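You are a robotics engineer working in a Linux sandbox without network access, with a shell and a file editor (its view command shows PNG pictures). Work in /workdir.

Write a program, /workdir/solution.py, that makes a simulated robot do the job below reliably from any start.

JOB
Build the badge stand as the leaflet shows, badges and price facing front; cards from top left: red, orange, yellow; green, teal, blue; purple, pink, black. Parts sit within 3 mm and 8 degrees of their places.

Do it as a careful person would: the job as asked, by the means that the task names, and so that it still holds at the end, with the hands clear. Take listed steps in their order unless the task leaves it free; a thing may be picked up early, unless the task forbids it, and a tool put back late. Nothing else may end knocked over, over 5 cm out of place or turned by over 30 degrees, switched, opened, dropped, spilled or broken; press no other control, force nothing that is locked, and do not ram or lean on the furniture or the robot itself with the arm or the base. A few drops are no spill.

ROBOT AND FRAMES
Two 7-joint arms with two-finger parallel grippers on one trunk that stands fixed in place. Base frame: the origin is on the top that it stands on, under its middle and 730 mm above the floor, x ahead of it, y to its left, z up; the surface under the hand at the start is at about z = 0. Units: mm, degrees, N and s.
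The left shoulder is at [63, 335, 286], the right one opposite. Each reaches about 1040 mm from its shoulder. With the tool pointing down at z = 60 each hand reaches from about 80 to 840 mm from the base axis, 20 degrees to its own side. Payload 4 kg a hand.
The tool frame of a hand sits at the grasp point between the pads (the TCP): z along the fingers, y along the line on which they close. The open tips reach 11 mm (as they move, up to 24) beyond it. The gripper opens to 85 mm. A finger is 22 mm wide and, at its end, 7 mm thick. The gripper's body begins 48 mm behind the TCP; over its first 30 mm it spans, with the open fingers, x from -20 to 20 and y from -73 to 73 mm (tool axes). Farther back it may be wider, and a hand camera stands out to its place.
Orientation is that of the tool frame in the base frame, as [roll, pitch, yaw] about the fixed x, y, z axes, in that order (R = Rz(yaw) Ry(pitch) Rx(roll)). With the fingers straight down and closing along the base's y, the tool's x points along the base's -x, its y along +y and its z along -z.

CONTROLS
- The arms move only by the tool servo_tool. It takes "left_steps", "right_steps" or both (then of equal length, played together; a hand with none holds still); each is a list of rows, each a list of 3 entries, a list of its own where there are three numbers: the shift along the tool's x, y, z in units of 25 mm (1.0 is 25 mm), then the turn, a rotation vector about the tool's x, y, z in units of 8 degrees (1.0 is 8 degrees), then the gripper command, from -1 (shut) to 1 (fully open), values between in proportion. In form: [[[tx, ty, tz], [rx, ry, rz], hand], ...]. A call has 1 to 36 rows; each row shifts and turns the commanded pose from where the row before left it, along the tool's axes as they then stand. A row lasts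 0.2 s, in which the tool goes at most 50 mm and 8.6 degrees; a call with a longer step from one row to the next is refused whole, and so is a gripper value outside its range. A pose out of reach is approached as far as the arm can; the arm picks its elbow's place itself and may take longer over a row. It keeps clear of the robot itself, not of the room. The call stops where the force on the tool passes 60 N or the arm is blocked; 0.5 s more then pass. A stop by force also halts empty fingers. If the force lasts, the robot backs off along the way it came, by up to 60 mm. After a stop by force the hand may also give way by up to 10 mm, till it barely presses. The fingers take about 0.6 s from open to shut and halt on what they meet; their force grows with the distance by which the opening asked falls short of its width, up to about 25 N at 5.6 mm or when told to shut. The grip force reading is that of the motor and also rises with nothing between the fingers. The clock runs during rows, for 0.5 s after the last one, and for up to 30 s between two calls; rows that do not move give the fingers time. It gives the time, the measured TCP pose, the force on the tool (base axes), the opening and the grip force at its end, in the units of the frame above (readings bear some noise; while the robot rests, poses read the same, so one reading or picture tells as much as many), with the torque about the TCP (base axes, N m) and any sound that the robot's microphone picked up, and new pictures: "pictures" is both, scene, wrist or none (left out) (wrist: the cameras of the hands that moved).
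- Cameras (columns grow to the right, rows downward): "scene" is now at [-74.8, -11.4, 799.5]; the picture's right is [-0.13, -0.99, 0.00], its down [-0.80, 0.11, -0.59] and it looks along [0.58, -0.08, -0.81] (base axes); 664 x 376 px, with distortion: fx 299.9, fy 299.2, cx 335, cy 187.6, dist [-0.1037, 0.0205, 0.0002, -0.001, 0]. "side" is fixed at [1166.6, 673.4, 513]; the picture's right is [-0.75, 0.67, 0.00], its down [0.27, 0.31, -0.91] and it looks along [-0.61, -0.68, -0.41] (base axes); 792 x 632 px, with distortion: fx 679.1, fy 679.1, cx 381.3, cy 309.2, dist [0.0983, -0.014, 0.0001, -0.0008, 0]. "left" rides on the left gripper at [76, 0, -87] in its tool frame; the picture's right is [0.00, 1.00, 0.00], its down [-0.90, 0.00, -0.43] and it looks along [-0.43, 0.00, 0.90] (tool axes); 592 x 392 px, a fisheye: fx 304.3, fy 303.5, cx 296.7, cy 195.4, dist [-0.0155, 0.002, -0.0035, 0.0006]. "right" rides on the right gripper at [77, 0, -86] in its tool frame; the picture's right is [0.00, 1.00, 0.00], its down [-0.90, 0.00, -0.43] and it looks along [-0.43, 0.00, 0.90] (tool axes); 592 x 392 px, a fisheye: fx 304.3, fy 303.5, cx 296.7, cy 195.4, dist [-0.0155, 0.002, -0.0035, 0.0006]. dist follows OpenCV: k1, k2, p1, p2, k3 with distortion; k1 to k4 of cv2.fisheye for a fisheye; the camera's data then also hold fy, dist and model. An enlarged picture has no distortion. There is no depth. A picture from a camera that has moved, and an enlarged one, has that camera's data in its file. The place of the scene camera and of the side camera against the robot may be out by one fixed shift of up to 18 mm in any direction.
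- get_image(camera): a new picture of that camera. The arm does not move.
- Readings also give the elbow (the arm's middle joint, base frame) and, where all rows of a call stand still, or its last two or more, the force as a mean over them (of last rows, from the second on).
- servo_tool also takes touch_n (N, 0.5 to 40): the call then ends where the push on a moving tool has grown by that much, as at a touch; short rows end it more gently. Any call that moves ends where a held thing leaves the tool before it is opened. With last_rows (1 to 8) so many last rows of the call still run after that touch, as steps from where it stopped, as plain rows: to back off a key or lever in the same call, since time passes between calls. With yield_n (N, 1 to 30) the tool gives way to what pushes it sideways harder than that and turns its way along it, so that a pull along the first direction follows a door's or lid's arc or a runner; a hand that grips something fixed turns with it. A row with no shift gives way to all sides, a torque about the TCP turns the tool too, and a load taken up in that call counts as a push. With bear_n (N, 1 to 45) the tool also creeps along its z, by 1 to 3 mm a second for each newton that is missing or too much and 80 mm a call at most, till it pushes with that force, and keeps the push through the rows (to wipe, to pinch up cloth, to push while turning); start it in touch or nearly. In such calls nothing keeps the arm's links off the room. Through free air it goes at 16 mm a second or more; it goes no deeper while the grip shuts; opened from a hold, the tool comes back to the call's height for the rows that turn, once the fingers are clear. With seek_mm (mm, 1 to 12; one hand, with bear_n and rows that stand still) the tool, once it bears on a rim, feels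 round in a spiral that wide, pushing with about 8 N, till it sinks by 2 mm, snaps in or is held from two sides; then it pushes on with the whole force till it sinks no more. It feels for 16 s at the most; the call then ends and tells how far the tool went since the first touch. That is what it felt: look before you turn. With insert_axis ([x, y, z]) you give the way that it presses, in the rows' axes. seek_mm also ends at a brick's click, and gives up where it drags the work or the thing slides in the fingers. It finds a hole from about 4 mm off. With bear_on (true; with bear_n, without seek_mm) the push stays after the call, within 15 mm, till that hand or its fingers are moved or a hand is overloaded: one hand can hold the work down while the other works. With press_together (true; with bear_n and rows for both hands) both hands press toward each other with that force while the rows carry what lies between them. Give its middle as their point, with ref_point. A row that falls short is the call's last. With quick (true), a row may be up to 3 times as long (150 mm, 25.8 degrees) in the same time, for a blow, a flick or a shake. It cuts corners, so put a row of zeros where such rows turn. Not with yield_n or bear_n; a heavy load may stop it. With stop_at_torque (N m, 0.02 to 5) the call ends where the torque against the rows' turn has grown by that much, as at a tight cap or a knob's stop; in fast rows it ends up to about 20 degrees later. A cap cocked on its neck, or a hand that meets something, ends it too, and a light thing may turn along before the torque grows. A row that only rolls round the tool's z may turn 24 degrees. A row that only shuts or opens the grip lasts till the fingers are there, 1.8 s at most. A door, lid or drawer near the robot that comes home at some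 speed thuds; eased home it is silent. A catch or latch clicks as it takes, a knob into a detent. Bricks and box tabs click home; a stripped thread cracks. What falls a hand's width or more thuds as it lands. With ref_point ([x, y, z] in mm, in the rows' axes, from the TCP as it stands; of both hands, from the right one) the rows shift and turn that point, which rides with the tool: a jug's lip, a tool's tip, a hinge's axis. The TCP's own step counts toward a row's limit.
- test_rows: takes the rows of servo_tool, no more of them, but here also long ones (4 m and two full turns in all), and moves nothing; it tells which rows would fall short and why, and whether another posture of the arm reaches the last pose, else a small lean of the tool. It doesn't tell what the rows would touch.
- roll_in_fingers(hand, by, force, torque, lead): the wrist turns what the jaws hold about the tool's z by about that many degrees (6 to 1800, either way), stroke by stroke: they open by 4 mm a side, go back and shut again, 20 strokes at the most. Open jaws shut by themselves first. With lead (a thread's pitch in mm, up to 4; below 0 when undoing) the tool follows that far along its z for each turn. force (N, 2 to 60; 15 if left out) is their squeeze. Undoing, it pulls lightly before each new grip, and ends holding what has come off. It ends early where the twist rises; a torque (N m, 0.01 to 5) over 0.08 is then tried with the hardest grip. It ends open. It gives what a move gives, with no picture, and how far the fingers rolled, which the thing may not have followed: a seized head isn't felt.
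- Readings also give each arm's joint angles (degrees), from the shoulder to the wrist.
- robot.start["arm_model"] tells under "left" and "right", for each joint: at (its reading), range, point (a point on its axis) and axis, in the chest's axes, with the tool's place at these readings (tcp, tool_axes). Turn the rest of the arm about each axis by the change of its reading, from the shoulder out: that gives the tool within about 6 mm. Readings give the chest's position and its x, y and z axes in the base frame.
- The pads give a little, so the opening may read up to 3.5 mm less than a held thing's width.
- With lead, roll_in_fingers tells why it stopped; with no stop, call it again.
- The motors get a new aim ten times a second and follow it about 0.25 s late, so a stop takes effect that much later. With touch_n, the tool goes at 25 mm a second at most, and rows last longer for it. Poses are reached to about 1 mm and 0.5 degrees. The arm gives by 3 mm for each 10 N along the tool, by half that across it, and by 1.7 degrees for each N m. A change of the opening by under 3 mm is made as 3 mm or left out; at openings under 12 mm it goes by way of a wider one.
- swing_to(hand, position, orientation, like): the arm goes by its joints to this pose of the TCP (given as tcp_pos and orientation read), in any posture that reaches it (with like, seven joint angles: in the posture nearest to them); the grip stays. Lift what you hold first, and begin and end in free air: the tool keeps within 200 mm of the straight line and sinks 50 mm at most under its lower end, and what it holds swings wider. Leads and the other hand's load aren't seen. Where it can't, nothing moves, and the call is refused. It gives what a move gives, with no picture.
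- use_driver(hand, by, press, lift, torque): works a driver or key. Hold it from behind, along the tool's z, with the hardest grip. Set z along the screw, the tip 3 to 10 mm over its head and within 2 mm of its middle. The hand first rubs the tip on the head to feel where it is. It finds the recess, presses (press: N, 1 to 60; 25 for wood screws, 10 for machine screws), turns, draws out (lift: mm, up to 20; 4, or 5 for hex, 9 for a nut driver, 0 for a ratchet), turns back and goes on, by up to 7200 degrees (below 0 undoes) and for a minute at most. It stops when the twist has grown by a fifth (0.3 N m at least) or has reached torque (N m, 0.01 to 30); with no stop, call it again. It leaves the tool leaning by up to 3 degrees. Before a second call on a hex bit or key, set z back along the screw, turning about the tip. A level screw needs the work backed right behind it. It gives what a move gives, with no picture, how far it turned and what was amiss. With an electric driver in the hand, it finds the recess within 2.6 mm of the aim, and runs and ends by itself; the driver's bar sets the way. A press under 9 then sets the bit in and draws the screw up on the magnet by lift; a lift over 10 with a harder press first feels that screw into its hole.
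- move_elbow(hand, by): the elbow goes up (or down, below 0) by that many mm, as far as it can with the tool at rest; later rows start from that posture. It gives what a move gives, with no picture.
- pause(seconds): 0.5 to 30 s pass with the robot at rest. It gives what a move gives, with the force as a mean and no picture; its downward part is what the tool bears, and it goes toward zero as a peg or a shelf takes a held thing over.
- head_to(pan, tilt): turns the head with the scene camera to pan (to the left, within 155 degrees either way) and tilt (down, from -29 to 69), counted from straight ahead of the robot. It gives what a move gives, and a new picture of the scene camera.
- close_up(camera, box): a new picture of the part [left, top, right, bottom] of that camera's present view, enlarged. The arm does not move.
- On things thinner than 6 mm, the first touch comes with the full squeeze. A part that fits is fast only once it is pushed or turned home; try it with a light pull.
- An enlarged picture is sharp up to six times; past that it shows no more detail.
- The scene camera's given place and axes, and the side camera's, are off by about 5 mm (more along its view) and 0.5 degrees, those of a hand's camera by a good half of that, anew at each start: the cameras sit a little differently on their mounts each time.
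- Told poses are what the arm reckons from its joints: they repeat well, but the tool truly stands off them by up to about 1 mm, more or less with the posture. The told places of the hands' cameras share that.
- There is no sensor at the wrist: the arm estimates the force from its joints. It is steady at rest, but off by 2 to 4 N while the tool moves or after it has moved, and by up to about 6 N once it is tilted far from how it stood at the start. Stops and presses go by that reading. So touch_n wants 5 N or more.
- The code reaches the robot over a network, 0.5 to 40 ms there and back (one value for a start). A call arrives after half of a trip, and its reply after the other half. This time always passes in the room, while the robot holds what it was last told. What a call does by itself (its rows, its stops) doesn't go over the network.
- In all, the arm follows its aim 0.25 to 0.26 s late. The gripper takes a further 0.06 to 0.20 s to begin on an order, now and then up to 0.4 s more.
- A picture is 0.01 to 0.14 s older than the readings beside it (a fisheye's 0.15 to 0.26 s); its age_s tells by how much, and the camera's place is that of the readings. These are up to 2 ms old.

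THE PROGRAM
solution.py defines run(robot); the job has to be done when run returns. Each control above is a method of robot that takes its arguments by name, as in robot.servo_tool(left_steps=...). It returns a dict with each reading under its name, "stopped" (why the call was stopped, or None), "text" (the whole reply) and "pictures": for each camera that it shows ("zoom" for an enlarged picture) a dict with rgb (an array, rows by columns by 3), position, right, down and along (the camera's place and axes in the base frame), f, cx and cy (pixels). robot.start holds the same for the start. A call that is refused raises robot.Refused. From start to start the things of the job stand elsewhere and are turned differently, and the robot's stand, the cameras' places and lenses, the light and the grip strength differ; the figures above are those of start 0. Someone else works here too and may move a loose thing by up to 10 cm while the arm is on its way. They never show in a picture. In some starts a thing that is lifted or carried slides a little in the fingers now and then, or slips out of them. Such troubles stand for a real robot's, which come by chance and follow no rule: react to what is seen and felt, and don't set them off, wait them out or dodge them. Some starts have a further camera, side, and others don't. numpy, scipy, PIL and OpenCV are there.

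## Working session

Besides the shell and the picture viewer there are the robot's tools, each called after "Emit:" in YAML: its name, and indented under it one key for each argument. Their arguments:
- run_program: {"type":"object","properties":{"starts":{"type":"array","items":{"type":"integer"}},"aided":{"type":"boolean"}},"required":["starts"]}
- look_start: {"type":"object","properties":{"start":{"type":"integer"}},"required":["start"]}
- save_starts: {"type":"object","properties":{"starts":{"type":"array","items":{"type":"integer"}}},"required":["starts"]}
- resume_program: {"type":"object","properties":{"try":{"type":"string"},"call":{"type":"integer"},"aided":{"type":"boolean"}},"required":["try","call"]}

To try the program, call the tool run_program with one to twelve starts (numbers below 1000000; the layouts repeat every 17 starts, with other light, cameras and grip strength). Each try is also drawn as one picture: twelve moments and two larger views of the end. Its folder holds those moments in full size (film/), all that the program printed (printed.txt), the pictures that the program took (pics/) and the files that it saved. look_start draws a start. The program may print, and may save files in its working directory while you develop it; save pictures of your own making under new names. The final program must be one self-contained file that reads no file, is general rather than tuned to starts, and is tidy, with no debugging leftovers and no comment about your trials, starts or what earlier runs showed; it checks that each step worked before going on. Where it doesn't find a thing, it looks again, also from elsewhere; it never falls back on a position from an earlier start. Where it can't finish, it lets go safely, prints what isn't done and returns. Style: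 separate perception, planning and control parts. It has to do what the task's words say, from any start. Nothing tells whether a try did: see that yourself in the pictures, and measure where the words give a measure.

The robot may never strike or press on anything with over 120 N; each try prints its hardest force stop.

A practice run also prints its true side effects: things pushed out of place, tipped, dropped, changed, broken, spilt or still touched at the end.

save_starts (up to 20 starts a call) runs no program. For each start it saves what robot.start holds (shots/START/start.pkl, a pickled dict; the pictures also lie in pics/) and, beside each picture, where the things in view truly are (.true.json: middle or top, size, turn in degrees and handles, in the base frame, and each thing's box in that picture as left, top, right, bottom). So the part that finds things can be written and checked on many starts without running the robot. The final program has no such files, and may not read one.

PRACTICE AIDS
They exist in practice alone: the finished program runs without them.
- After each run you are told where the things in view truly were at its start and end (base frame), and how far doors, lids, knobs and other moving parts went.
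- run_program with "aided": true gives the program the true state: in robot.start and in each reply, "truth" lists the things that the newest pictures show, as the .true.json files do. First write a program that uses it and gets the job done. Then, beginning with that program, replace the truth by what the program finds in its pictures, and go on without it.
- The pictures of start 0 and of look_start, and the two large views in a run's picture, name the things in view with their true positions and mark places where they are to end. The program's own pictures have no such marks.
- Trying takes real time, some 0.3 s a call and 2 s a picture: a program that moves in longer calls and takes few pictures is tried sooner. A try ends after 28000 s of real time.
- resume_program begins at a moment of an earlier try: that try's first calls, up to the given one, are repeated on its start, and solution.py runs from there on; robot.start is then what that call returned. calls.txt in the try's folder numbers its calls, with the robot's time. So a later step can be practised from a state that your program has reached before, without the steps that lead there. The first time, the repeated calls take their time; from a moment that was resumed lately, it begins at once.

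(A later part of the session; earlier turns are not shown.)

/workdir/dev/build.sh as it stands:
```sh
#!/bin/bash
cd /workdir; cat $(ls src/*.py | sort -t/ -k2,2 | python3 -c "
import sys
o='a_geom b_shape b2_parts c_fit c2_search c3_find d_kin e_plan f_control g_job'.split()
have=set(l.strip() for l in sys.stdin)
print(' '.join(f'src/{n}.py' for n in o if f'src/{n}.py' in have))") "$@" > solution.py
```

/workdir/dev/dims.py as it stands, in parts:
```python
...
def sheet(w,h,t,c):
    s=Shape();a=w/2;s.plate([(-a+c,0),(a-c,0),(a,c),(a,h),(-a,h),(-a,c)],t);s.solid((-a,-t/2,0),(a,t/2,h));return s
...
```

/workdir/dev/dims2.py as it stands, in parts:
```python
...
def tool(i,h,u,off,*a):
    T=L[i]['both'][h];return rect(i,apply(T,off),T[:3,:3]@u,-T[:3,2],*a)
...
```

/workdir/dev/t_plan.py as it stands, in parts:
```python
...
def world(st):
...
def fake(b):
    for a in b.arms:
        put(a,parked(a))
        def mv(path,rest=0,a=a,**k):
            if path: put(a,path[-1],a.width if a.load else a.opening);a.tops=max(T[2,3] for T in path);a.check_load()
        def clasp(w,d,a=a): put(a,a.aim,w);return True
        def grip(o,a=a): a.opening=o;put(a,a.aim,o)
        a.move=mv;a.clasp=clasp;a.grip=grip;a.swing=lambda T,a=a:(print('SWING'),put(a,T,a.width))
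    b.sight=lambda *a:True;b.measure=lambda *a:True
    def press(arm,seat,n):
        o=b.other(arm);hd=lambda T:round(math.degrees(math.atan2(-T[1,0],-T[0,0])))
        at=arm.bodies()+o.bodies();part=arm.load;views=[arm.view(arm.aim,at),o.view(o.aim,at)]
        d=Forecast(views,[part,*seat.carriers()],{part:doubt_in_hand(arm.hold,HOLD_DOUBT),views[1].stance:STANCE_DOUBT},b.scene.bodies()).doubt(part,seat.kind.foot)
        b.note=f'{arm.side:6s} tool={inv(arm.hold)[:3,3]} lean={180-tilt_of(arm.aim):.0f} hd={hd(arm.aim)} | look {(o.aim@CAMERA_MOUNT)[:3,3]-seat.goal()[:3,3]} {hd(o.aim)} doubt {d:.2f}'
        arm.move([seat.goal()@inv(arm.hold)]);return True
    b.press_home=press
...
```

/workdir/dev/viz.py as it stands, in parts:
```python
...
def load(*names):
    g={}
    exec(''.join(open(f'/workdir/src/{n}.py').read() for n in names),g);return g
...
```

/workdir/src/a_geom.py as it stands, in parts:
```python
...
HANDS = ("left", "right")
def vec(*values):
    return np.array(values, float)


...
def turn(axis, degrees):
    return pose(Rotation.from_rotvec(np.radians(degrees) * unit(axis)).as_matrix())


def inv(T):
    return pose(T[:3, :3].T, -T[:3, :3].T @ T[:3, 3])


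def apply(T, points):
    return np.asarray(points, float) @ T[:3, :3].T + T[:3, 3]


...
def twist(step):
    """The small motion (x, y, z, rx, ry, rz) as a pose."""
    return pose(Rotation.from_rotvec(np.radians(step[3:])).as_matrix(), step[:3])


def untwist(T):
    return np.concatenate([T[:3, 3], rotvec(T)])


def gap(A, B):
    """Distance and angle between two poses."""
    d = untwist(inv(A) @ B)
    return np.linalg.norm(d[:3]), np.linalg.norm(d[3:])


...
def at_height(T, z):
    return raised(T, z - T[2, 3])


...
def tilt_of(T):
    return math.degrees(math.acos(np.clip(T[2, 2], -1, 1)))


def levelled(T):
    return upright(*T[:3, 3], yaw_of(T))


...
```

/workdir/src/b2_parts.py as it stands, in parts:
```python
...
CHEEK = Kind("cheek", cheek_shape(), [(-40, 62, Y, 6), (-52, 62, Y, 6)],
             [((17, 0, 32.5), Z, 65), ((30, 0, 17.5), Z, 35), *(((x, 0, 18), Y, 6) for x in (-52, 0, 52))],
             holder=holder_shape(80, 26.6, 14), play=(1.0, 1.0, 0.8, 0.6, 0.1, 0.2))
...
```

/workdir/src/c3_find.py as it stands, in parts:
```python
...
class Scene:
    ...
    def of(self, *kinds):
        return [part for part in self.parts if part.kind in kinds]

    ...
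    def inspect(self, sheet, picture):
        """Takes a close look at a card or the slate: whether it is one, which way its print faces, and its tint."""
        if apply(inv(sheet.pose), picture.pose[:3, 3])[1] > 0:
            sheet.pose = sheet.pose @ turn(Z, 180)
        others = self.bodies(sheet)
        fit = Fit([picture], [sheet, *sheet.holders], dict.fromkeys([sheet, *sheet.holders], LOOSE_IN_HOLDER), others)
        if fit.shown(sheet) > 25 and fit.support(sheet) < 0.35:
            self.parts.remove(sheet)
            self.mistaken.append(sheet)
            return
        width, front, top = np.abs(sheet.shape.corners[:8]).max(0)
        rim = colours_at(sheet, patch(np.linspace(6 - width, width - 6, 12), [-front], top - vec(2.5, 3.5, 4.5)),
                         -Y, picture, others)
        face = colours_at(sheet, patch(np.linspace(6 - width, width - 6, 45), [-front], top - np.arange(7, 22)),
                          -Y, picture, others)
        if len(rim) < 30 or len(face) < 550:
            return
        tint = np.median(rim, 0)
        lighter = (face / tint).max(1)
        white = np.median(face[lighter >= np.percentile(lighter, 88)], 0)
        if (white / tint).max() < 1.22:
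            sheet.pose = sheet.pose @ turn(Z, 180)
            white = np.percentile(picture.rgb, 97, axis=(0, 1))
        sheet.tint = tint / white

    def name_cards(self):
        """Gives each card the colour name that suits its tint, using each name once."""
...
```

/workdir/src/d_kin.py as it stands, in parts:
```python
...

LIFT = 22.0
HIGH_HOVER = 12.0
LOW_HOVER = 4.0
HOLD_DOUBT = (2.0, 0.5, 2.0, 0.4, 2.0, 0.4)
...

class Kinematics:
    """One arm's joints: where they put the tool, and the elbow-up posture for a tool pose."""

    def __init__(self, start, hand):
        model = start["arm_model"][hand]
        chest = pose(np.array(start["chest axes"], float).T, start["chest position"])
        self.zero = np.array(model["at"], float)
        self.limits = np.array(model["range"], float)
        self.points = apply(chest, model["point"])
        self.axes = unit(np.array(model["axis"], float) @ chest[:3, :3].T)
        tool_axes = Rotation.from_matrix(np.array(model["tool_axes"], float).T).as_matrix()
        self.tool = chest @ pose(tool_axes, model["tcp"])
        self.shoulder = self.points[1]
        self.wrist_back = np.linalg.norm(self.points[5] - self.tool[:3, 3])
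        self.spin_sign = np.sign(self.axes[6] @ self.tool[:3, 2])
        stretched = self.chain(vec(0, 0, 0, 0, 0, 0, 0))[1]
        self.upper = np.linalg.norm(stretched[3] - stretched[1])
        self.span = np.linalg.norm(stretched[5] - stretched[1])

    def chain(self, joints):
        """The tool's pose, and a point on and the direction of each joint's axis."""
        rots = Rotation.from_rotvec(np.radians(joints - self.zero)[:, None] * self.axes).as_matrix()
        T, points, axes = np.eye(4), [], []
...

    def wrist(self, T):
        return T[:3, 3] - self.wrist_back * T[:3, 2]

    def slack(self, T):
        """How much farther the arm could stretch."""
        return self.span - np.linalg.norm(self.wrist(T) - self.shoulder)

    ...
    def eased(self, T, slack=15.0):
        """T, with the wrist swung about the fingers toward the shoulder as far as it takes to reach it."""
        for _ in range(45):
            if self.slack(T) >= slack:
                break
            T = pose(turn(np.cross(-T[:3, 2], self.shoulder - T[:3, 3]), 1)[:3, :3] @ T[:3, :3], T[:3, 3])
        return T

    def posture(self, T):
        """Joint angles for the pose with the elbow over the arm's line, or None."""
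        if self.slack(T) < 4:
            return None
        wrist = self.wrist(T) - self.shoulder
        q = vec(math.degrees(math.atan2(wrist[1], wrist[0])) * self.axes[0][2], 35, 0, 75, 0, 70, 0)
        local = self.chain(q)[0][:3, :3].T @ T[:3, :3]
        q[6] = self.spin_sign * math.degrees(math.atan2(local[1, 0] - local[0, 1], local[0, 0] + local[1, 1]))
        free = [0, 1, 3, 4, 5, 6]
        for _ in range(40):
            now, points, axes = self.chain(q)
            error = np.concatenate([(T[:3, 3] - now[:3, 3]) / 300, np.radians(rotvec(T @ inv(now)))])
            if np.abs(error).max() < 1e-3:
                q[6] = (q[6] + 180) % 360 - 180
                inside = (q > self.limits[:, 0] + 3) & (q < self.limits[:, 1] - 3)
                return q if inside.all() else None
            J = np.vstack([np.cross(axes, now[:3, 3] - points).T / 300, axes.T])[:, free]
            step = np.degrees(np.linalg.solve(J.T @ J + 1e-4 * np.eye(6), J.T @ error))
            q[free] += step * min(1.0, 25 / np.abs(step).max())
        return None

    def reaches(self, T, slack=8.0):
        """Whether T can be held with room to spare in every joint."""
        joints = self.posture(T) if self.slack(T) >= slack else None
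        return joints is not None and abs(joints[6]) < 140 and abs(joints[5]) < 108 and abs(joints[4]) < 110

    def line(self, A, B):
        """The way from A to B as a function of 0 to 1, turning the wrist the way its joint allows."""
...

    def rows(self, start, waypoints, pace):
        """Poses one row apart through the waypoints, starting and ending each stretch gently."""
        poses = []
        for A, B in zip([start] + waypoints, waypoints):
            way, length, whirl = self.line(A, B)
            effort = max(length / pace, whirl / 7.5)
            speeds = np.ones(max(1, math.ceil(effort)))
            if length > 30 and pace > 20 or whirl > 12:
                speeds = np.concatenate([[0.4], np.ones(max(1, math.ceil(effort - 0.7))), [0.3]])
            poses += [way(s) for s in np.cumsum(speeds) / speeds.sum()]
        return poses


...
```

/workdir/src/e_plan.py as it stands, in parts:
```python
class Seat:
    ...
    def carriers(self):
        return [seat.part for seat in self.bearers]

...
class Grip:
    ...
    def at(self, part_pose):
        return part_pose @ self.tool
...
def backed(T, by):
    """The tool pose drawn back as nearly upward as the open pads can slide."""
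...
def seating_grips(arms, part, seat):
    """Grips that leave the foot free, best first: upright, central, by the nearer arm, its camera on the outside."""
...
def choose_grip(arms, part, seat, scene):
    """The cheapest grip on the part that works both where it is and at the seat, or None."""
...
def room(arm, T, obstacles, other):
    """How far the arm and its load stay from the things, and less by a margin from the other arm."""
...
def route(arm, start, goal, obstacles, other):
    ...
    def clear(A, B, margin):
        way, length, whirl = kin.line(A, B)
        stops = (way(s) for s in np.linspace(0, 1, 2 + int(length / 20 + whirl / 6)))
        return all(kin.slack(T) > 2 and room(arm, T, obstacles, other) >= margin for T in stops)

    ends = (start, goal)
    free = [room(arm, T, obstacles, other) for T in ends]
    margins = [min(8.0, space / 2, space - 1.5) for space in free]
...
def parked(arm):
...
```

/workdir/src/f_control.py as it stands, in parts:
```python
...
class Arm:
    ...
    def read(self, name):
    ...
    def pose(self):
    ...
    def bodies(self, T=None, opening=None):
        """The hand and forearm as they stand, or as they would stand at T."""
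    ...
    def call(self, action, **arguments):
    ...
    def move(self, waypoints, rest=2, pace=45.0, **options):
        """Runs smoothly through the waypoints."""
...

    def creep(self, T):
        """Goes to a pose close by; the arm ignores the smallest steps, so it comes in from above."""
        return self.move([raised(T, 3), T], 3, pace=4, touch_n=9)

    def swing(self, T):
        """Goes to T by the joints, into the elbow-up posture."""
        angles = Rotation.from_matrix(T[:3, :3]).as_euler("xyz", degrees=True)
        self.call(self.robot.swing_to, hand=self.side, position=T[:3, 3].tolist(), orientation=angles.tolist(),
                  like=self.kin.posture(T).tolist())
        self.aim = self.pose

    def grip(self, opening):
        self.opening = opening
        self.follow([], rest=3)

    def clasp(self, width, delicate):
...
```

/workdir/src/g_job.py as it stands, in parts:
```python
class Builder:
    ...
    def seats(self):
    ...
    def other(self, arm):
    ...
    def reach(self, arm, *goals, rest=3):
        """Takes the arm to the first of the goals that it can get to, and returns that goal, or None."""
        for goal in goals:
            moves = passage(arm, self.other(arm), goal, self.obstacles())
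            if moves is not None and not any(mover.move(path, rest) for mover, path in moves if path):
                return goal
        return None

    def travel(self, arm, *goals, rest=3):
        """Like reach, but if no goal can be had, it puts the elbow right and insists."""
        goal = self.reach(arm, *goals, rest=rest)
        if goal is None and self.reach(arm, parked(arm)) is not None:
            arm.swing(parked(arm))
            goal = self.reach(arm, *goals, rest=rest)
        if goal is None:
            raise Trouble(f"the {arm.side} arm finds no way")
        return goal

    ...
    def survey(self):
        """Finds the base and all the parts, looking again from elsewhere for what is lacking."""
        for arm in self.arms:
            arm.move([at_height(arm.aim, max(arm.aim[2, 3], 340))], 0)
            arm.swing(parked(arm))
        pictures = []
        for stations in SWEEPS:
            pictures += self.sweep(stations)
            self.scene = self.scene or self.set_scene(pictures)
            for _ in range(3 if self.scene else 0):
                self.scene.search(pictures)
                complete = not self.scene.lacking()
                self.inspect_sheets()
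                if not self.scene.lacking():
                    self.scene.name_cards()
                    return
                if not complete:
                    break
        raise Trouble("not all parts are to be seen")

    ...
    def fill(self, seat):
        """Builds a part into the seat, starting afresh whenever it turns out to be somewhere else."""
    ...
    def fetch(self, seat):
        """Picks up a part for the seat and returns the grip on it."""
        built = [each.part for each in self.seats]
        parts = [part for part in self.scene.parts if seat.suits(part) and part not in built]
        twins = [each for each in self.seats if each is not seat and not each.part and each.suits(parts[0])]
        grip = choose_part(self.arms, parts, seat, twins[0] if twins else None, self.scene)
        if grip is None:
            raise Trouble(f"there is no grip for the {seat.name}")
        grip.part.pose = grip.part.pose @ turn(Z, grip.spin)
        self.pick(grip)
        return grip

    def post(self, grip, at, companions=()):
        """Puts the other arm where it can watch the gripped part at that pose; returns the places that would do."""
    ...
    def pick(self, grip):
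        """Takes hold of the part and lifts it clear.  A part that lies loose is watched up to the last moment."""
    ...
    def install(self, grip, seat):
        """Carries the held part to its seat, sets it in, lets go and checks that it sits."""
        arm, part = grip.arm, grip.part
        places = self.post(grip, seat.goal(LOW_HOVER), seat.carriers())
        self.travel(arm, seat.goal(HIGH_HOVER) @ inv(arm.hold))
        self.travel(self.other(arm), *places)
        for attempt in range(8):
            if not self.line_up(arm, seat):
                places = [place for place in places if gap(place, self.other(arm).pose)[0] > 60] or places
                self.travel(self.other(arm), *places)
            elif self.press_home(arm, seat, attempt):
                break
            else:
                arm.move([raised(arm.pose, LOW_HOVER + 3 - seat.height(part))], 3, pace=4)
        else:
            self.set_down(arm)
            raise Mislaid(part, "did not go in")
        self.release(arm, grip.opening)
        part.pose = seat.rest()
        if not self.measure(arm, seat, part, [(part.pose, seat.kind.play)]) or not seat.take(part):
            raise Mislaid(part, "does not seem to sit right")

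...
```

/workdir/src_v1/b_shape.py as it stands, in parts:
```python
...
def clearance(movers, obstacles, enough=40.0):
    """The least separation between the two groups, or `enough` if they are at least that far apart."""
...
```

```bash
cd /workdir && python3 - <<'E'
import pickle,glob,numpy as np,sys
sys.path.insert(0,'dev');from viz import *
g=load(*ALL);globals().update(g)
np.set_printoptions(suppress=True,precision=2,linewidth=200)
s=pickle.load(open('shots/0/start.pkl','rb'))
for h in HANDS:
    k=Kinematics(s,h);T,p,a=k.chain(np.zeros(7));print(T,p,a,k.upper,k.span,k.wrist_back,sep='\n')
E
cd /workdir; grep -h "body" runs/013*/trace.txt | cut -c1-250 | head; for f in 013_start3/f045 013_start5/f054 013_start8/f039 013_start13/f050; do n=$(echo $f | sed 's/.*f0*//'); grep -B1 " fit$n " runs/$(dirname $f)/trace.txt | cut -c1-200; done; cat dev/mont.py
```

```text
[[  -1.     -0.     -0.     59.84]
 [   0.     -1.     -0.    328.67]
 [  -0.     -0.      1.   1330.29]
 [   0.      0.      0.      1.  ]]
[[  59.97  329.99  157.4 ]
 [  60.02  335.36  285.7 ]
 [  59.91  341.74  496.09]
 [  59.94  335.32  706.48]
 [  59.91  328.89  914.88]
 [  59.84  328.84 1020.79]
 [  59.85  328.63 1188.29]]
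[[ 0.  0. -1.]
 [ 0.  1.  0.]
 [-0.  0.  1.]
 [ 0.  1. -0.]
 [-0.  0.  1.]
 [ 0.  1. -0.]
 [-0. -0.  1.]]
420.7756456473129
735.1188541894554
309.50163165973845
[[  -1.     -0.     -0.     59.84]
 [   0.     -1.      0.   -328.57]
 [  -0.      0.      1.   1330.33]
 [   0.      0.      0.      1.  ]]
[[  59.83 -330.01  157.4 ]
 [  59.87 -335.41  285.7 ]
 [  59.82 -341.77  496.13]
 [  59.85 -335.38  706.47]
 [  59.83 -328.93  914.85]
 [  59.83 -328.81 1020.83]
 [  59.83 -328.58 1188.23]]
[[ 0.  0.  1.]
 [ 0.  1.  0.]
 [ 0. -0. -1.]
 [ 0.  1. -0.]
 [ 0. -0. -1.]
 [ 0.  1. -0.]
 [ 0. -0. -1.]]
420.77280861796754
735.161316502738
309.5006462029053
[486 t=844]   text: right hand out of reach, approached as far as the arm can: row 6 (row 6: the arm would meet the robot's body; short by 5.0 mm and 3.0 degrees)
[487 t=845]   text: right hand out of reach, approached as far as the arm can: row 1 (row 1: the arm would meet the robot's body; short by 4.0 mm and 3.0 degrees)
[488 t=846]   text: right hand out of reach, approached as far as the arm can: row 1 (row 1: the arm would meet the robot's body; short by 4.0 mm and 3.0 degrees)
[191 t=360]  pick left [558.53 220.53   9.55] tool [ 0.    0.   82.76] lean 0 w 1.5 open 16.5
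[193 t=363]   fit45 red ca s=0.50/44 x=0.32 z=0.74 d=[-0.3   0.33 -0.03  2.7  -0.   -0.15]
[242 t=438]  pick left [509.96 220.03   9.19] tool [ 0.    0.   82.76] lean 0 w 1.5 open 16.5
[244 t=442]   fit54 teal c s=0.51/44 x=0.30 z=0.77 d=[-0.08  0.71  0.12  2.61  0.01 -0.69]
[193 t=376]  pick left [659.9  220.38   8.95] tool [ 0.    0.   82.76] lean 0 w 1.5 open 16.5
[195 t=381]   fit39 orange s=0.48/22 x=0.58 z=0.34 d=[-0.48  0.45  0.03 -0.63  0.    0.11]
[210 t=390]  pick left [660.95 219.93   9.44] tool [ 0.    0.   82.76] lean 0 w 1.5 open 16.5
[212 t=395]   fit50 orange s=0.41/41 x=0.47 z=0.33 d=[-0.16  0.79 -0.   -0.26  0.   -0.08]
import sys,cv2,numpy as np
def mont(files,cols,out='/tmp/m.png',gamma=0.7,scale=1.0):
    ims=[cv2.imread(f) if isinstance(f,str) else f for f in files]
    h=max(i.shape[0] for i in ims);w=max(i.shape[1] for i in ims)
    ims=[np.pad(i,((0,h-i.shape[0]),(0,w-i.shape[1]),(0,0))) for i in ims]
    while len(ims)%cols: ims.append(np.zeros_like(ims[0]))
    m=np.vstack([np.hstack(ims[i:i+cols]) for i in range(0,len(ims),cols)])
    m=((m/255.)**gamma*255).astype(np.uint8)
    if scale!=1: m=cv2.resize(m,None,fx=scale,fy=scale,interpolation=cv2.INTER_AREA)
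    cv2.imwrite(out,m)
if __name__=='__main__': mont(sys.argv[2:],int(sys.argv[1]))
```

```bash
cd /workdir && python3 dev/mont.py 2 runs/013_start3/f045.jpg runs/013_start5/f054.jpg runs/013_start8/f039.jpg runs/013_start13/f050.jpg
```

```text
(no output)
```

View /tmp/m.png

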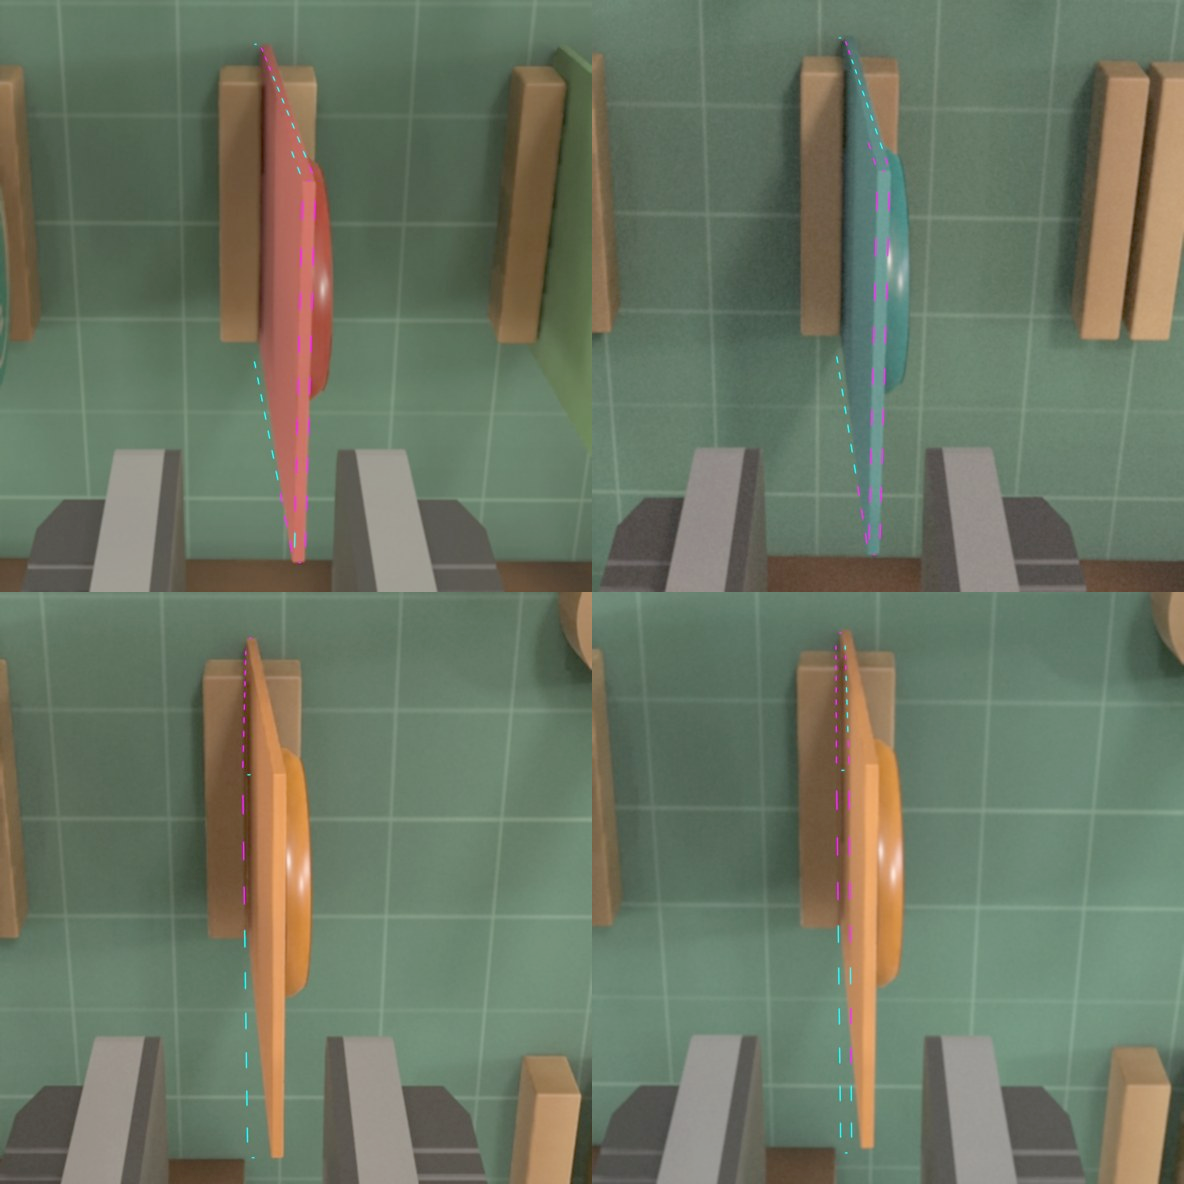

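```bash
cd /workdir && python3 - <<'E'
import re
p='src/d_kin.py';s=open(p).read()
a=s.index('class Kinematics:');b=s.index('    def wrist(self, T):')
s=s[:a]+'''class Kinematics:
    """One arm's reach, and its joint angles when the elbow stands over the line from shoulder to wrist."""

    def __init__(self, start, hand):
        model = start["arm_model"][hand]
        chest = pose(np.array(start["chest axes"], float).T, start["chest position"])
        points = apply(chest, [*model["point"], model["tcp"]])
        self.shoulder, elbow, wrist, tip = points[1::2]
        self.upper = np.linalg.norm(elbow - self.shoulder)
        self.span = self.upper + np.linalg.norm(wrist - elbow)
        self.wrist_back = np.linalg.norm(tip - wrist)
        self.spin_sign = np.sign(np.dot(model["axis"][6], tip - wrist))
        self.signs = vec(np.sign(model["axis"][0][2]), 1, 1, 1, self.spin_sign, 1, self.spin_sign)

'''+s[b:]
a=s.index('    def posture(self, T):');b=s.index('    def rows(self')
s=s[:a]+'''    def posture(self, T):
        wrist, elbow = self.wrist(T), self.elbow(T)
        bearing = math.degrees(math.atan2(wrist[1] - self.shoulder[1], wrist[0] - self.shoulder[0]))
        links = apply(turn(Z, -bearing), [elbow - self.shoulder, wrist - elbow])
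        upper, fore = np.degrees(np.arctan2(links[:, 0], links[:, 2]))
        R = turn(Y, -fore) @ turn(Z, -bearing) @ T
        hand = np.degrees(np.arctan2([R[1, 2], math.hypot(*R[:2, 2]), -R[2, 1]], [R[0, 2], R[2, 2], R[2, 0]]))
        return self.signs * vec(bearing, upper, 0, (fore - upper) % 360, *hand)

    def ease(self, T):
        """How many degrees the joints stay from their ends, and from a straight wrist or an upright arm."""
        joints = np.abs(self.posture(T))
        return min(2 * self.posture(T)[1], 145 - joints[3], 135 - joints[4], joints[5] - 12, 2 * (117 - joints[5]),
                   (175 - joints[6]) / 2)

    def reaches(self, T, slack=8.0):
        """Whether T can be held with room to spare."""
        return self.slack(T) >= slack and self.ease(T) >= 17

    def line(self, A, B):
        """The way from A to B as a function of 0 to 1, turning the wrist the way its joint allows."""
        spin = self.spin_sign * (self.posture(B)[6] - self.posture(A)[6]) if gap(A, B)[1] > 30 else 0.0
        step = untwist(inv(A) @ B @ turn(Z, -spin))
        whirl = np.linalg.norm(step[3:] + spin * Z) + 0.2 * min(np.linalg.norm(step[3:]), abs(spin))
        return (lambda s: A @ twist(step * s) @ turn(Z, spin * s)), np.linalg.norm(step[:3]), whirl

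'''+s[b:]
s=s.replace('''        joints = np.abs(self.posture(T))
        return min(2 * self.posture(T)[1], 145 - joints[3], 135 - joints[4], joints[5] - 12, 2 * (117 - joints[5]),
                   (175 - joints[6]) / 2)''','''        _, lift, _, bend, roll, flex, spin = self.posture(T)
        return min(2 * lift, 145 - bend, 135 - abs(roll), flex - 12, 2 * (117 - flex), (175 - abs(spin)) / 2)''')
open(p,'w').write(s)

p='src/e_plan.py';s=open(p).read()
s=s.replace('''        return all(kin.slack(T) > 2 and room(arm, T, obstacles, other) >= margin for T in stops)

    ends = (start, goal)
''','''        return all(kin.slack(T) > 2 and kin.ease(T) > tight and room(arm, T, obstacles, other) >= margin for T in stops)

    ends = (start, goal)
    tight = min(6, *(kin.ease(T) - 3 for T in ends))
''')
open(p,'w').write(s)

p='src/f_control.py';s=open(p).read()
s=s.replace('''    def creep(self, T):''','''    def journey(self, waypoints, rest):
        """A long move; it starts with the elbow up, since the arm lets it wander."""
        if abs(self.read("joint angles")[2]) > 35:
            self.call(self.robot.move_elbow, hand=self.side, by=300)
        return self.move(waypoints, rest)

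    def creep(self, T):''')
a=s.index('    def swing(self, T):');b=s.index('    def grip(self')
s=s[:a]+'''    def swing(self, T):
        """Rises into the open air and goes to T by the joints, into the elbow-up posture."""
        self.move([self.kin.eased(at_height(self.aim, max(self.aim[2, 3], OPEN_AIR + 30)))], 0)
        angles = Rotation.from_matrix(T[:3, :3]).as_euler("xyz", degrees=True)
        if self.pose[2, 3] > OPEN_AIR:
            with contextlib.suppress(self.robot.Refused):
                self.call(self.robot.swing_to, hand=self.side, position=T[:3, 3].tolist(),
                          orientation=angles.tolist(), like=self.kin.posture(T).tolist())
        self.aim = self.pose

'''+s[b:]
open(p,'w').write(s)
p='src/d_kin.py';s=open(p).read()
s=s.replace('LIFT = 22.0\n','LIFT = 22.0\nOPEN_AIR = 310.0\n');open(p,'w').write(s)

p='src/g_job.py';s=open(p).read()
s=s.replace('not any(mover.move(path, rest) for mover','not any(mover.journey(path, rest) for mover')
s=s.replace('''        """Like reach, but if no goal can be had, it puts the elbow right and insists."""
        goal = self.reach(arm, *goals, rest=rest)
        if goal is None and self.reach(arm, parked(arm)) is not None:
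            arm.swing(parked(arm))
''','''        """Like reach, but if no goal can be had, it puts the arm's posture right and insists."""
        goal = self.reach(arm, *goals, rest=rest)
        if goal is None:
            for each in (self.other(arm), arm):
                self.reach(each, parked(each), rest=0)
            arm.swing(parked(arm))
''')
s=s.replace('''            arm.move([at_height(arm.aim, max(arm.aim[2, 3], 340))], 0)
''','')
s=s.replace('''        self.pick(grip)
        return grip
''','''        if grip.part.stands:
            self.post(grip, seat.goal(LOW_HOVER), seat.carriers())
        self.pick(grip)
        return grip
''')
s=s.replace('''        places = self.post(grip, seat.goal(LOW_HOVER), seat.carriers())
        self.travel(arm, seat.goal(HIGH_HOVER) @ inv(arm.hold))
        self.travel(self.other(arm), *places)
''','''        self.travel(arm, seat.goal(HIGH_HOVER) @ inv(arm.hold))
        places = self.post(grip, seat.goal(LOW_HOVER), seat.carriers())
''')
open(p,'w').write(s)
p='src/c3_find.py';s=open(p).read()
s=s.replace('''        sheet.tint = tint / white
''','''        sheet.tint = tint / white
        sheet.pose = levelled(sheet.pose) @ turn(X, sheet.kind.slump)
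''')
open(p,'w').write(s)
E
python3 - <<'E'
import pickle,glob,numpy as np,sys
sys.path.insert(0,'/workdir/dev');from viz import *
g=load(*ALL);globals().update(g)
np.set_printoptions(suppress=True,precision=0,linewidth=200)
for f in sorted(glob.glob(f'/workdir/runs/013_start1/seat*.pkl')):
    st=pickle.load(open(f,'rb'));out=''
    for i,h in enumerate(HANDS):
        k=Kinematics(st['start'],h);T=st['arms'][i][0]
        out+=f"  {h} {k.posture(T)} {k.ease(T):.0f}"
    print(f[-10:],out)
print(k.upper,k.span,k.wrist_back)
E
cd /workdir; sed -i 's/a.move=mv;a.clasp/a.move=a.journey=mv;a.clasp/' dev/t_plan.py; python3 dev/t_plan.py 0 15
```

```text
seat00.pkl   left [ 1. 49.  0. 56. -0. 65. -1.] 53  right [ -9.  16.   0.  84.  -0.  81. -81.] 31
seat01.pkl   left [ 42.  50.   0.  58.   0.  72. 138.] 19  right [ -0.  35.   0.  90. -21.  57. -78.] 45
seat02.pkl   left [  14.    7.    0.  141. -109.   10.  -58.] -2  right [ 40.  67.   0.  23. -10. 101. -41.] 31
seat03.pkl   left [ 10.  17.   0. 119. -61.  26. -88.] 14  right [  33.   57.    0.   52.    0.   71. -123.] 26
seat04.pkl   left [  14.    4.    0.  115.  -14.   48. -135.] 8  right [35. 49.  0. 63.  0. 68. 55.] 56
seat05.pkl   left [ 11.  50.   0.  44. -15.  95. -61.] 45  right [  38.   42.    0.   72.    0.   66. -128.] 24
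seat06.pkl   left [  39.   45.    0.   55.   -1.   82. -129.] 23  right [  18.    4.    0.  116.  -13.   46. -140.] 8
seat07.pkl   left [  34.   39.    0.   67.   -1.   76. -124.] 25  right [  18.    4.    0.  116.  -13.   46. -140.] 8
seat08.pkl   left [  29.   34.    0.   76.   -0.   71. -119.] 28  right [ 56.   4.   0. 119.  36.  27. 125.] 8
420.8115255075603 735.2622370666217 309.5002100160839
start 0 0
left cheek   right  tool=[-35.7  -0.   88.4] lean=15 hd=180 | look [ -0.  262.1 198.5] -90 doubt 0.61 2.2
right cheek  left   tool=[-40.   -0.   86.4] lean=0 hd=180 | look [  60.5 -196.   195.8] 180 doubt 0.71 1.8
low rail     right  tool=[-0.   0.  28.3] lean=0 hd=-90 | look [-210.6  251.   244.4] -50 doubt 0.69 2.4
middle rail  right  tool=[-0.   0.  28.3] lean=0 hd=-90 | look [112.1 307.9 244.4] -110 doubt 0.83 2.4
top rail     right  tool=[-0.   0.  28.3] lean=0 hd=-90 | look [112.1 307.9 244.4] -110 doubt 0.81 2.1
red card     left   tool=[ 0.   0.  82.8] lean=2 hd=-90 | look [ 169.  -200.8  198.5] 130 doubt 0.74 1.6
orange card  left   tool=[-0.   0.  82.8] lean=2 hd=-90 | look [ 169.  -262.8  198.5] 130 doubt 0.88 1.7
yellow card  left   tool=[ 0.   0.  82.8] lean=2 hd=-90 | look [ 169.  -200.8  198.5] 130 doubt 0.77 2.8
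green card   left   tool=[ 0.   0.  82.8] lean=2 hd=-90 | look [ 169.  -200.8  198.5] 130 doubt 0.74 2.7
teal card    left   tool=[-0.   0.  82.8] lean=2 hd=-90 | look [ 169.  -262.8  198.5] 130 doubt 0.88 2.3
blue card    left   tool=[ 0.   0.  82.8] lean=2 hd=-90 | look [ 169.  -324.8  198.5] 130 doubt 0.94 1.5
purple card  left   tool=[ 0.   0.  82.8] lean=2 hd=-90 | look [-168.  -200.8  198.5] 50 doubt 0.78 1.8
pink card    left   tool=[-0.   0.  82.8] lean=2 hd=-90 | look [ -89.1 -246.3  198.5] 70 doubt 0.89 2.0
black card   left   tool=[ 0.   0.  82.8] lean=2 hd=-90 | look [ -89.1 -308.3  198.5] 70 doubt 1.07 1.9
left dowel   left   tool=[ 0.  -0.  98.5] lean=0 hd=180 | look [ -89.7 -246.3  203.5] 70 doubt 0.57 1.7
right dowel  left   tool=[ 0.  -0.  98.5] lean=0 hd=180 | look [-227.  -131.1  203.5] 30 doubt 0.52 2.5
header       right  tool=[-0.   0.  40.3] lean=0 hd=-90 | look [112.1 307.9 249.4] -110 doubt 1.37 2.5
price slate  left   tool=[ 0.   0.  30.6] lean=0 hd=180 | look [-112.1 -307.9  242.4] 70 doubt 1.03 2.3
start 15 0
left cheek   left   tool=[-46.9  -0.   88.8] lean=25 hd=0 | look [ -89.7 -246.3  198.5] 70 doubt 0.79 5.4
right cheek TROUBLE there is no grip for the right cheek
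```

```bash
cd /workdir && cat > /tmp/t.py <<'E'
import sys;sys.path.insert(0,'dev')
from t_plan import *
b=world(15);S=b.scene
for seat in b.seats[:2]:
  for p in S.of(CHEEK):
    gr=choose_grip(b.arms,p,seat,S)
    print(seat.name,p.pose[:3,3],gr and (gr.arm.side,gr.cost,gr.tool[:3,3],gr.arm.kin.posture(gr.at(seat.goal())),gr.arm.kin.posture(gr.at(p.pose)),gr.arm.kin.slack(gr.at(p.pose))))
b.fill(b.seats[0]);print(b.note,b.seats[0].part.holders[0].pose[:3,3])
p=[p for p in S.of(CHEEK) if p is not b.seats[0].part][0];seat=b.seats[1]
for gr in seating_grips(b.arms,p,seat)[:400]:
    k=gr.arm.kin;A,B=gr.at(p.pose),gr.at(seat.goal())
    if k.slack(A)>6 and k.slack(B)>6 and k.ease(A)>5 and k.ease(B)>5: print(gr.arm.side,round(gr.cost,1),k.posture(A),k.posture(B),round(k.ease(A)),round(k.ease(B)),round(clearance(gr.arm.bodies(A,14),S.bodies(p))),round(clearance(gr.arm.bodies(B,14),S.bodies(p))))
E
python3 /tmp/t.py | head -40
```

```text
left cheek [775. -45.   9.] ('left', np.float64(2.9050000000000002), array([-63.6,   0. ,  87. ]), array([  57. ,   46.8,    0. ,   95.8,   78.3,   37.3, -122.8]), array([  7.7,  79.8,   0. ,  18.6, -45.6,  78.7,  90.6]), np.float64(9.465329232765725))
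left cheek [775. 125.   9.] ('left', np.float64(-1.2083333333333335), array([-46.9,   0. ,  88.8]), array([ 48. ,  47. ,   0. ,  79.2,  29.1,  40.2, 111.8]), array([  2.5,  74.5,   0. ,  19. , -25.1,  85.7, -90.7]), np.float64(9.912502062050066))
right cheek [775. -45.   9.] None
right cheek [775. 125.   9.] None
left   tool=[-46.9  -0.   88.8] lean=25 hd=0 | look [ -89.7 -246.3  198.5] 70 doubt 0.79 [775. 125.   9.]
left 5.9 [  8.6  80.5   0.   16.9 -45.5  78.7 -90.8] [ 38.   37.3   0.  123.3 123.8  31.6  22.9] 42 11 40 31
left 5.9 [  8.6  80.5   0.   16.9 -45.5  78.7  89.2] [  38.    37.3    0.   123.3  123.8   31.6 -157.1] 43 9 40 31
left 6.4 [  7.7  79.8   0.   18.6 -45.6  78.7 -89.4] [ 39.2  36.8   0.  125.1 124.   32.6  21.4] 43 11 40 20
left 6.4 [  7.7  79.8   0.   18.6 -45.6  78.7  90.6] [  39.2   36.8    0.   125.1  124.    32.6 -158.6] 42 8 40 20
```

```bash
cd /workdir && cat > /tmp/t.py <<'E'
import sys;sys.path.insert(0,'dev')
from t_plan import *
b=world(15);S=b.scene
for seat in b.seats[:2]:
 for p in S.of(CHEEK):
  print(seat.name,p.pose[:3,3]);n=0
  for gr in seating_grips(b.arms,p,seat)[:400]:
    k=gr.arm.kin;A,B=gr.at(p.pose),gr.at(seat.goal())
    if k.slack(A)>6 and k.slack(B)>6 and k.ease(A)>0 and k.ease(B)>0 and n<7: n+=1;print('  ',gr.arm.side,round(gr.cost,1),round(180-tilt_of(A)),k.posture(A),k.posture(B),round(k.ease(A)),round(k.ease(B)),round(k.slack(A)))
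E
python3 /tmp/t.py | head -40; grep -h " pick" runs/010_start15/trace.txt | head -3
```

```text
left cheek [775. -45.   9.]
   left 5.9 45 [  8.6  80.5   0.   16.9 -45.5  78.7 -90.8] [55.8 47.4  0.  94.4 77.9 36.7 58.8] 42 25 8
   left 5.9 45 [  8.6  80.5   0.   16.9 -45.5  78.7  89.2] [  55.8   47.4    0.    94.4   77.9   36.7 -121.2] 43 25 8
   left 6.4 45 [  7.7  79.8   0.   18.6 -45.6  78.7 -89.4] [57.  46.8  0.  95.8 78.3 37.3 57.2] 43 25 9
   left 6.4 45 [  7.7  79.8   0.   18.6 -45.6  78.7  90.6] [  57.    46.8    0.    95.8   78.3   37.3 -122.8] 42 25 9
left cheek [775. 125.   9.]
   left 1.7 20 [  4.6  75.1   0.   15.9 -20.   87.5 -94. ] [ 46.   48.3   0.   74.1  20.3  45.3 121.2] 41 27 7
   left 1.7 20 [  4.6  75.1   0.   15.9 -20.   87.5  86. ] [ 46.   48.3   0.   74.1  20.3  45.3 -58.8] 44 33 7
   left 2.1 20 [  3.6  74.7   0.   16.9 -20.   87.3 -92.9] [ 46.9  47.3   0.   76.3  20.9  44.4 119.6] 41 28 8
   left 2.1 20 [  3.6  74.7   0.   16.9 -20.   87.3  87.1] [ 46.9  47.3   0.   76.3  20.9  44.4 -60.4] 44 32 8
   left 2.3 25 [  2.5  74.5   0.   19.  -25.1  85.7 -90.7] [ 48.   47.    0.   79.2  29.1  40.2 111.8] 42 28 10
   left 2.3 25 [  2.5  74.5   0.   19.  -25.1  85.7  89.3] [ 48.   47.    0.   79.2  29.1  40.2 -68.2] 43 28 10
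   left 2.8 25 [  1.5  74.4   0.   19.4 -25.1  85.9 -89.8] [ 48.9  46.1   0.   81.1  29.9  39.7 110. ] 43 28 10
right cheek [775. -45.   9.]
   left 5.9 45 [  8.6  80.5   0.   16.9 -45.5  78.7 -90.8] [ 38.   37.3   0.  123.3 123.8  31.6  22.9] 42 11 8
   left 5.9 45 [  8.6  80.5   0.   16.9 -45.5  78.7  89.2] [  38.    37.3    0.   123.3  123.8   31.6 -157.1] 43 9 8
   left 6.4 45 [  7.7  79.8   0.   18.6 -45.6  78.7 -89.4] [ 39.2  36.8   0.  125.1 124.   32.6  21.4] 43 11 9
   left 6.4 45 [  7.7  79.8   0.   18.6 -45.6  78.7  90.6] [  39.2   36.8    0.   125.1  124.    32.6 -158.6] 42 8 9
right cheek [775. 125.   9.]
   left 1.7 20 [  4.6  75.1   0.   15.9 -20.   87.5 -94. ] [ 28.8  35.6   0.  101.5  21.4  26.8 133.4] 41 15 7
   left 1.7 20 [  4.6  75.1   0.   15.9 -20.   87.5  86. ] [ 28.8  35.6   0.  101.5  21.4  26.8 -46.6] 44 15 7
   left 2.1 20 [  3.6  74.7   0.   16.9 -20.   87.3 -92.9] [ 29.5  34.6   0.  103.6  22.7  26.  131.4] 41 14 8
   left 2.1 20 [  3.6  74.7   0.   16.9 -20.   87.3  87.1] [ 29.5  34.6   0.  103.6  22.7  26.  -48.6] 44 14 8
   left 2.3 25 [  2.5  74.5   0.   19.  -25.1  85.7 -90.7] [ 30.5  34.6   0.  106.6  37.   20.9 116.8] 42 9 10
   left 2.3 25 [  2.5  74.5   0.   19.  -25.1  85.7  89.3] [ 30.5  34.6   0.  106.6  37.   20.9 -63.2] 43 9 10
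   left 2.8 25 [  1.5  74.4   0.   19.4 -25.1  85.9 -89.8] [ 31.3  33.7   0.  108.6  39.2  20.3 113.7] 43 8 10
[43 t=134]  pick left [776.18 -43.95   8.86] x -64 lean 45 open 21.0
[67 t=186]  pick left [775.69 125.98   9.34] x -47 lean 25 open 21.0
[94 t=228]  pick right [ 711.41 -364.65    0.34] x -66 lean 0 open 37.0
```

```bash
cd /workdir && python3 - <<'E'
p='src/d_kin.py';s=open(p).read()
s=s.replace("return min(2 * lift, 145 - bend, 135 - abs(roll), flex - 12, 2 * (117 - flex), (175 - abs(spin)) / 2)","return min(2 * min(lift, flex - 14, 117 - flex), 145 - bend, 135 - abs(roll), (175 - abs(spin)) / 2)")
s=s.replace('"""How many degrees the joints stay from their ends, and from a straight wrist or an upright arm."""','"""A measure, in degrees, of how far the joints are from their ends, a straight wrist and an upright arm."""')
open(p,'w').write(s)
E
(python3 dev/t_plan.py 15 4 9 > /tmp/a.txt &  python3 dev/t_plan.py 14 13 7 > /tmp/b.txt; wait); grep -c doubt /tmp/a.txt /tmp/b.txt; grep -h "TROUBLE\|SWING" /tmp/a.txt /tmp/b.txt; awk '{if ($(NF-1)>1.1) print}' /tmp/a.txt /tmp/b.txt | grep doubt; dev/build.sh dev/trace.py; python3 -c "import ast;ast.parse(open('solution.py').read())"
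```

```text
/tmp/a.txt:37
/tmp/b.txt:54
right cheek TROUBLE there is no grip for the right cheek
SWING
header       right  tool=[-0.   0.  40.3] lean=0 hd=-90 | look [112.1 307.9 249.4] -110 doubt 1.37 4.3
header       right  tool=[-0.   0.  40.3] lean=0 hd=-90 | look [112.1 307.9 249.4] -110 doubt 1.37 3.2
header       right  tool=[-0.  -0.  40.3] lean=0 hd=-90 | look [112.1 307.9 249.4] -110 doubt 1.37 1.9
header       right  tool=[-1.4  0.  41.1] lean=5 hd=-90 | look [ 89.7 246.3 203.5] -110 doubt 1.21 2.7
header       right  tool=[-0.   0.  40.3] lean=0 hd=-90 | look [112.1 307.9 249.4] -110 doubt 1.37 1.2
```

```bash
cd /workdir && head -4 /tmp/a.txt; grep -B2 -A2 SWING /tmp/a.txt /tmp/b.txt; cat > /tmp/t.py <<'E'
import sys;sys.path.insert(0,'dev')
from t_plan import *
b=world(15);S=b.scene
seat=b.seats[1];p=[p for p in S.of(CHEEK) if p.pose[1,3]>0][0]
for gr in seating_grips(b.arms,p,seat)[:400]:
    k=gr.arm.kin;A,B=gr.at(p.pose),gr.at(seat.goal())
    if k.slack(A)>6 and k.slack(B)>6 and k.ease(A)>0 and k.ease(B)>0: print('  ',gr.arm.side,round(gr.cost,1),round(180-tilt_of(A)),k.posture(B),round(k.ease(A)),round(k.ease(B)),round(k.slack(A),1),round(k.slack(backed(A,LIFT)),1),round(k.ease(gr.at(seat.goal(HIGH_HOVER)))))
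E
python3 /tmp/t.py | head -20
```

```text
start 15 0
left cheek   left   tool=[-46.9  -0.   88.8] lean=25 hd=0 | look [ -89.7 -246.3  198.5] 70 doubt 0.79 4.4
right cheek TROUBLE there is no grip for the right cheek
start 4 0
/tmp/a.txt-low rail     right  tool=[-0.   0.  28.3] lean=0 hd=-90 | look [-210.6  251.   244.4] -50 doubt 0.69 3.1
/tmp/a.txt-middle rail  right  tool=[-45.    0.   28.3] lean=0 hd=90 | look [126.4 150.6 152.7] -130 doubt 0.52 2.7
/tmp/a.txt:SWING
/tmp/a.txt-top rail     right  tool=[-0.   0.  28.3] lean=0 hd=-90 | look [112.1 307.9 244.4] -110 doubt 0.81 3.5
/tmp/a.txt-red card     left   tool=[ 0.   0.  82.8] lean=2 hd=-90 | look [ 169.  -200.8  198.5] 130 doubt 0.74 2.3
   left 1.7 20 [ 28.8  35.6   0.  101.5  21.4  26.8 133.4] 41 21 6.9 3.5 20
   left 1.7 20 [ 28.8  35.6   0.  101.5  21.4  26.8 -46.6] 44 26 6.9 3.5 32
   left 2.1 20 [ 29.5  34.6   0.  103.6  22.7  26.  131.4] 41 22 7.8 4.3 20
   left 2.1 20 [ 29.5  34.6   0.  103.6  22.7  26.  -48.6] 44 24 7.8 4.3 31
   left 2.3 25 [ 30.5  34.6   0.  106.6  37.   20.9 116.8] 42 14 9.9 6.8 20
   left 2.3 25 [ 30.5  34.6   0.  106.6  37.   20.9 -63.2] 43 14 9.9 6.8 20
   left 2.8 25 [ 31.3  33.7   0.  108.6  39.2  20.3 113.7] 43 13 10.3 7.2 19
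   left 2.8 25 [ 31.3  33.7   0.  108.6  39.2  20.3 -66.3] 42 13 10.3 7.2 19
   left 2.9 30 [ 32.2  34.2   0.  111.3  62.   17.6  90.5] 44 7 12.1 9.3 11
   left 2.9 30 [ 32.2  34.2   0.  111.3  62.   17.6 -89.5] 41 7 12.1 9.3 11
   left 3.4 30 [ 33.1  33.4   0.  113.2  65.1  17.5  86.5] 44 7 12.1 9.3 11
   left 3.4 30 [ 33.1  33.4   0.  113.2  65.1  17.5 -93.5] 41 7 12.1 9.3 11
   left 3.5 35 [ 34.1  34.5   0.  115.7  90.9  18.8  60. ] 45 10 13.4 11.0 10
   left 3.5 35 [  34.1   34.5    0.   115.7   90.9   18.8 -120. ] 40 10 13.4 11.0 10
   left 4.0 35 [ 35.1  33.8   0.  117.6  93.3  19.3  56.6] 46 11 13.0 10.7 11
   left 4.0 35 [  35.1   33.8    0.   117.6   93.3   19.3 -123.4] 39 11 13.0 10.7 11
   left 4.2 40 [ 36.   35.5   0.  119.7 111.8  24.   37.2] 47 20 13.8 12.0 18
   left 4.2 40 [  36.    35.5    0.   119.7  111.8   24.  -142.8] 38 16 13.8 12.0 18
   left 4.6 40 [ 37.1  34.9   0.  121.5 112.8  24.9  35. ] 47 22 13.0 11.2 19
   left 4.6 40 [  37.1   34.9    0.   121.5  112.8   24.9 -145. ] 38 15 13.0 11.2 19
```

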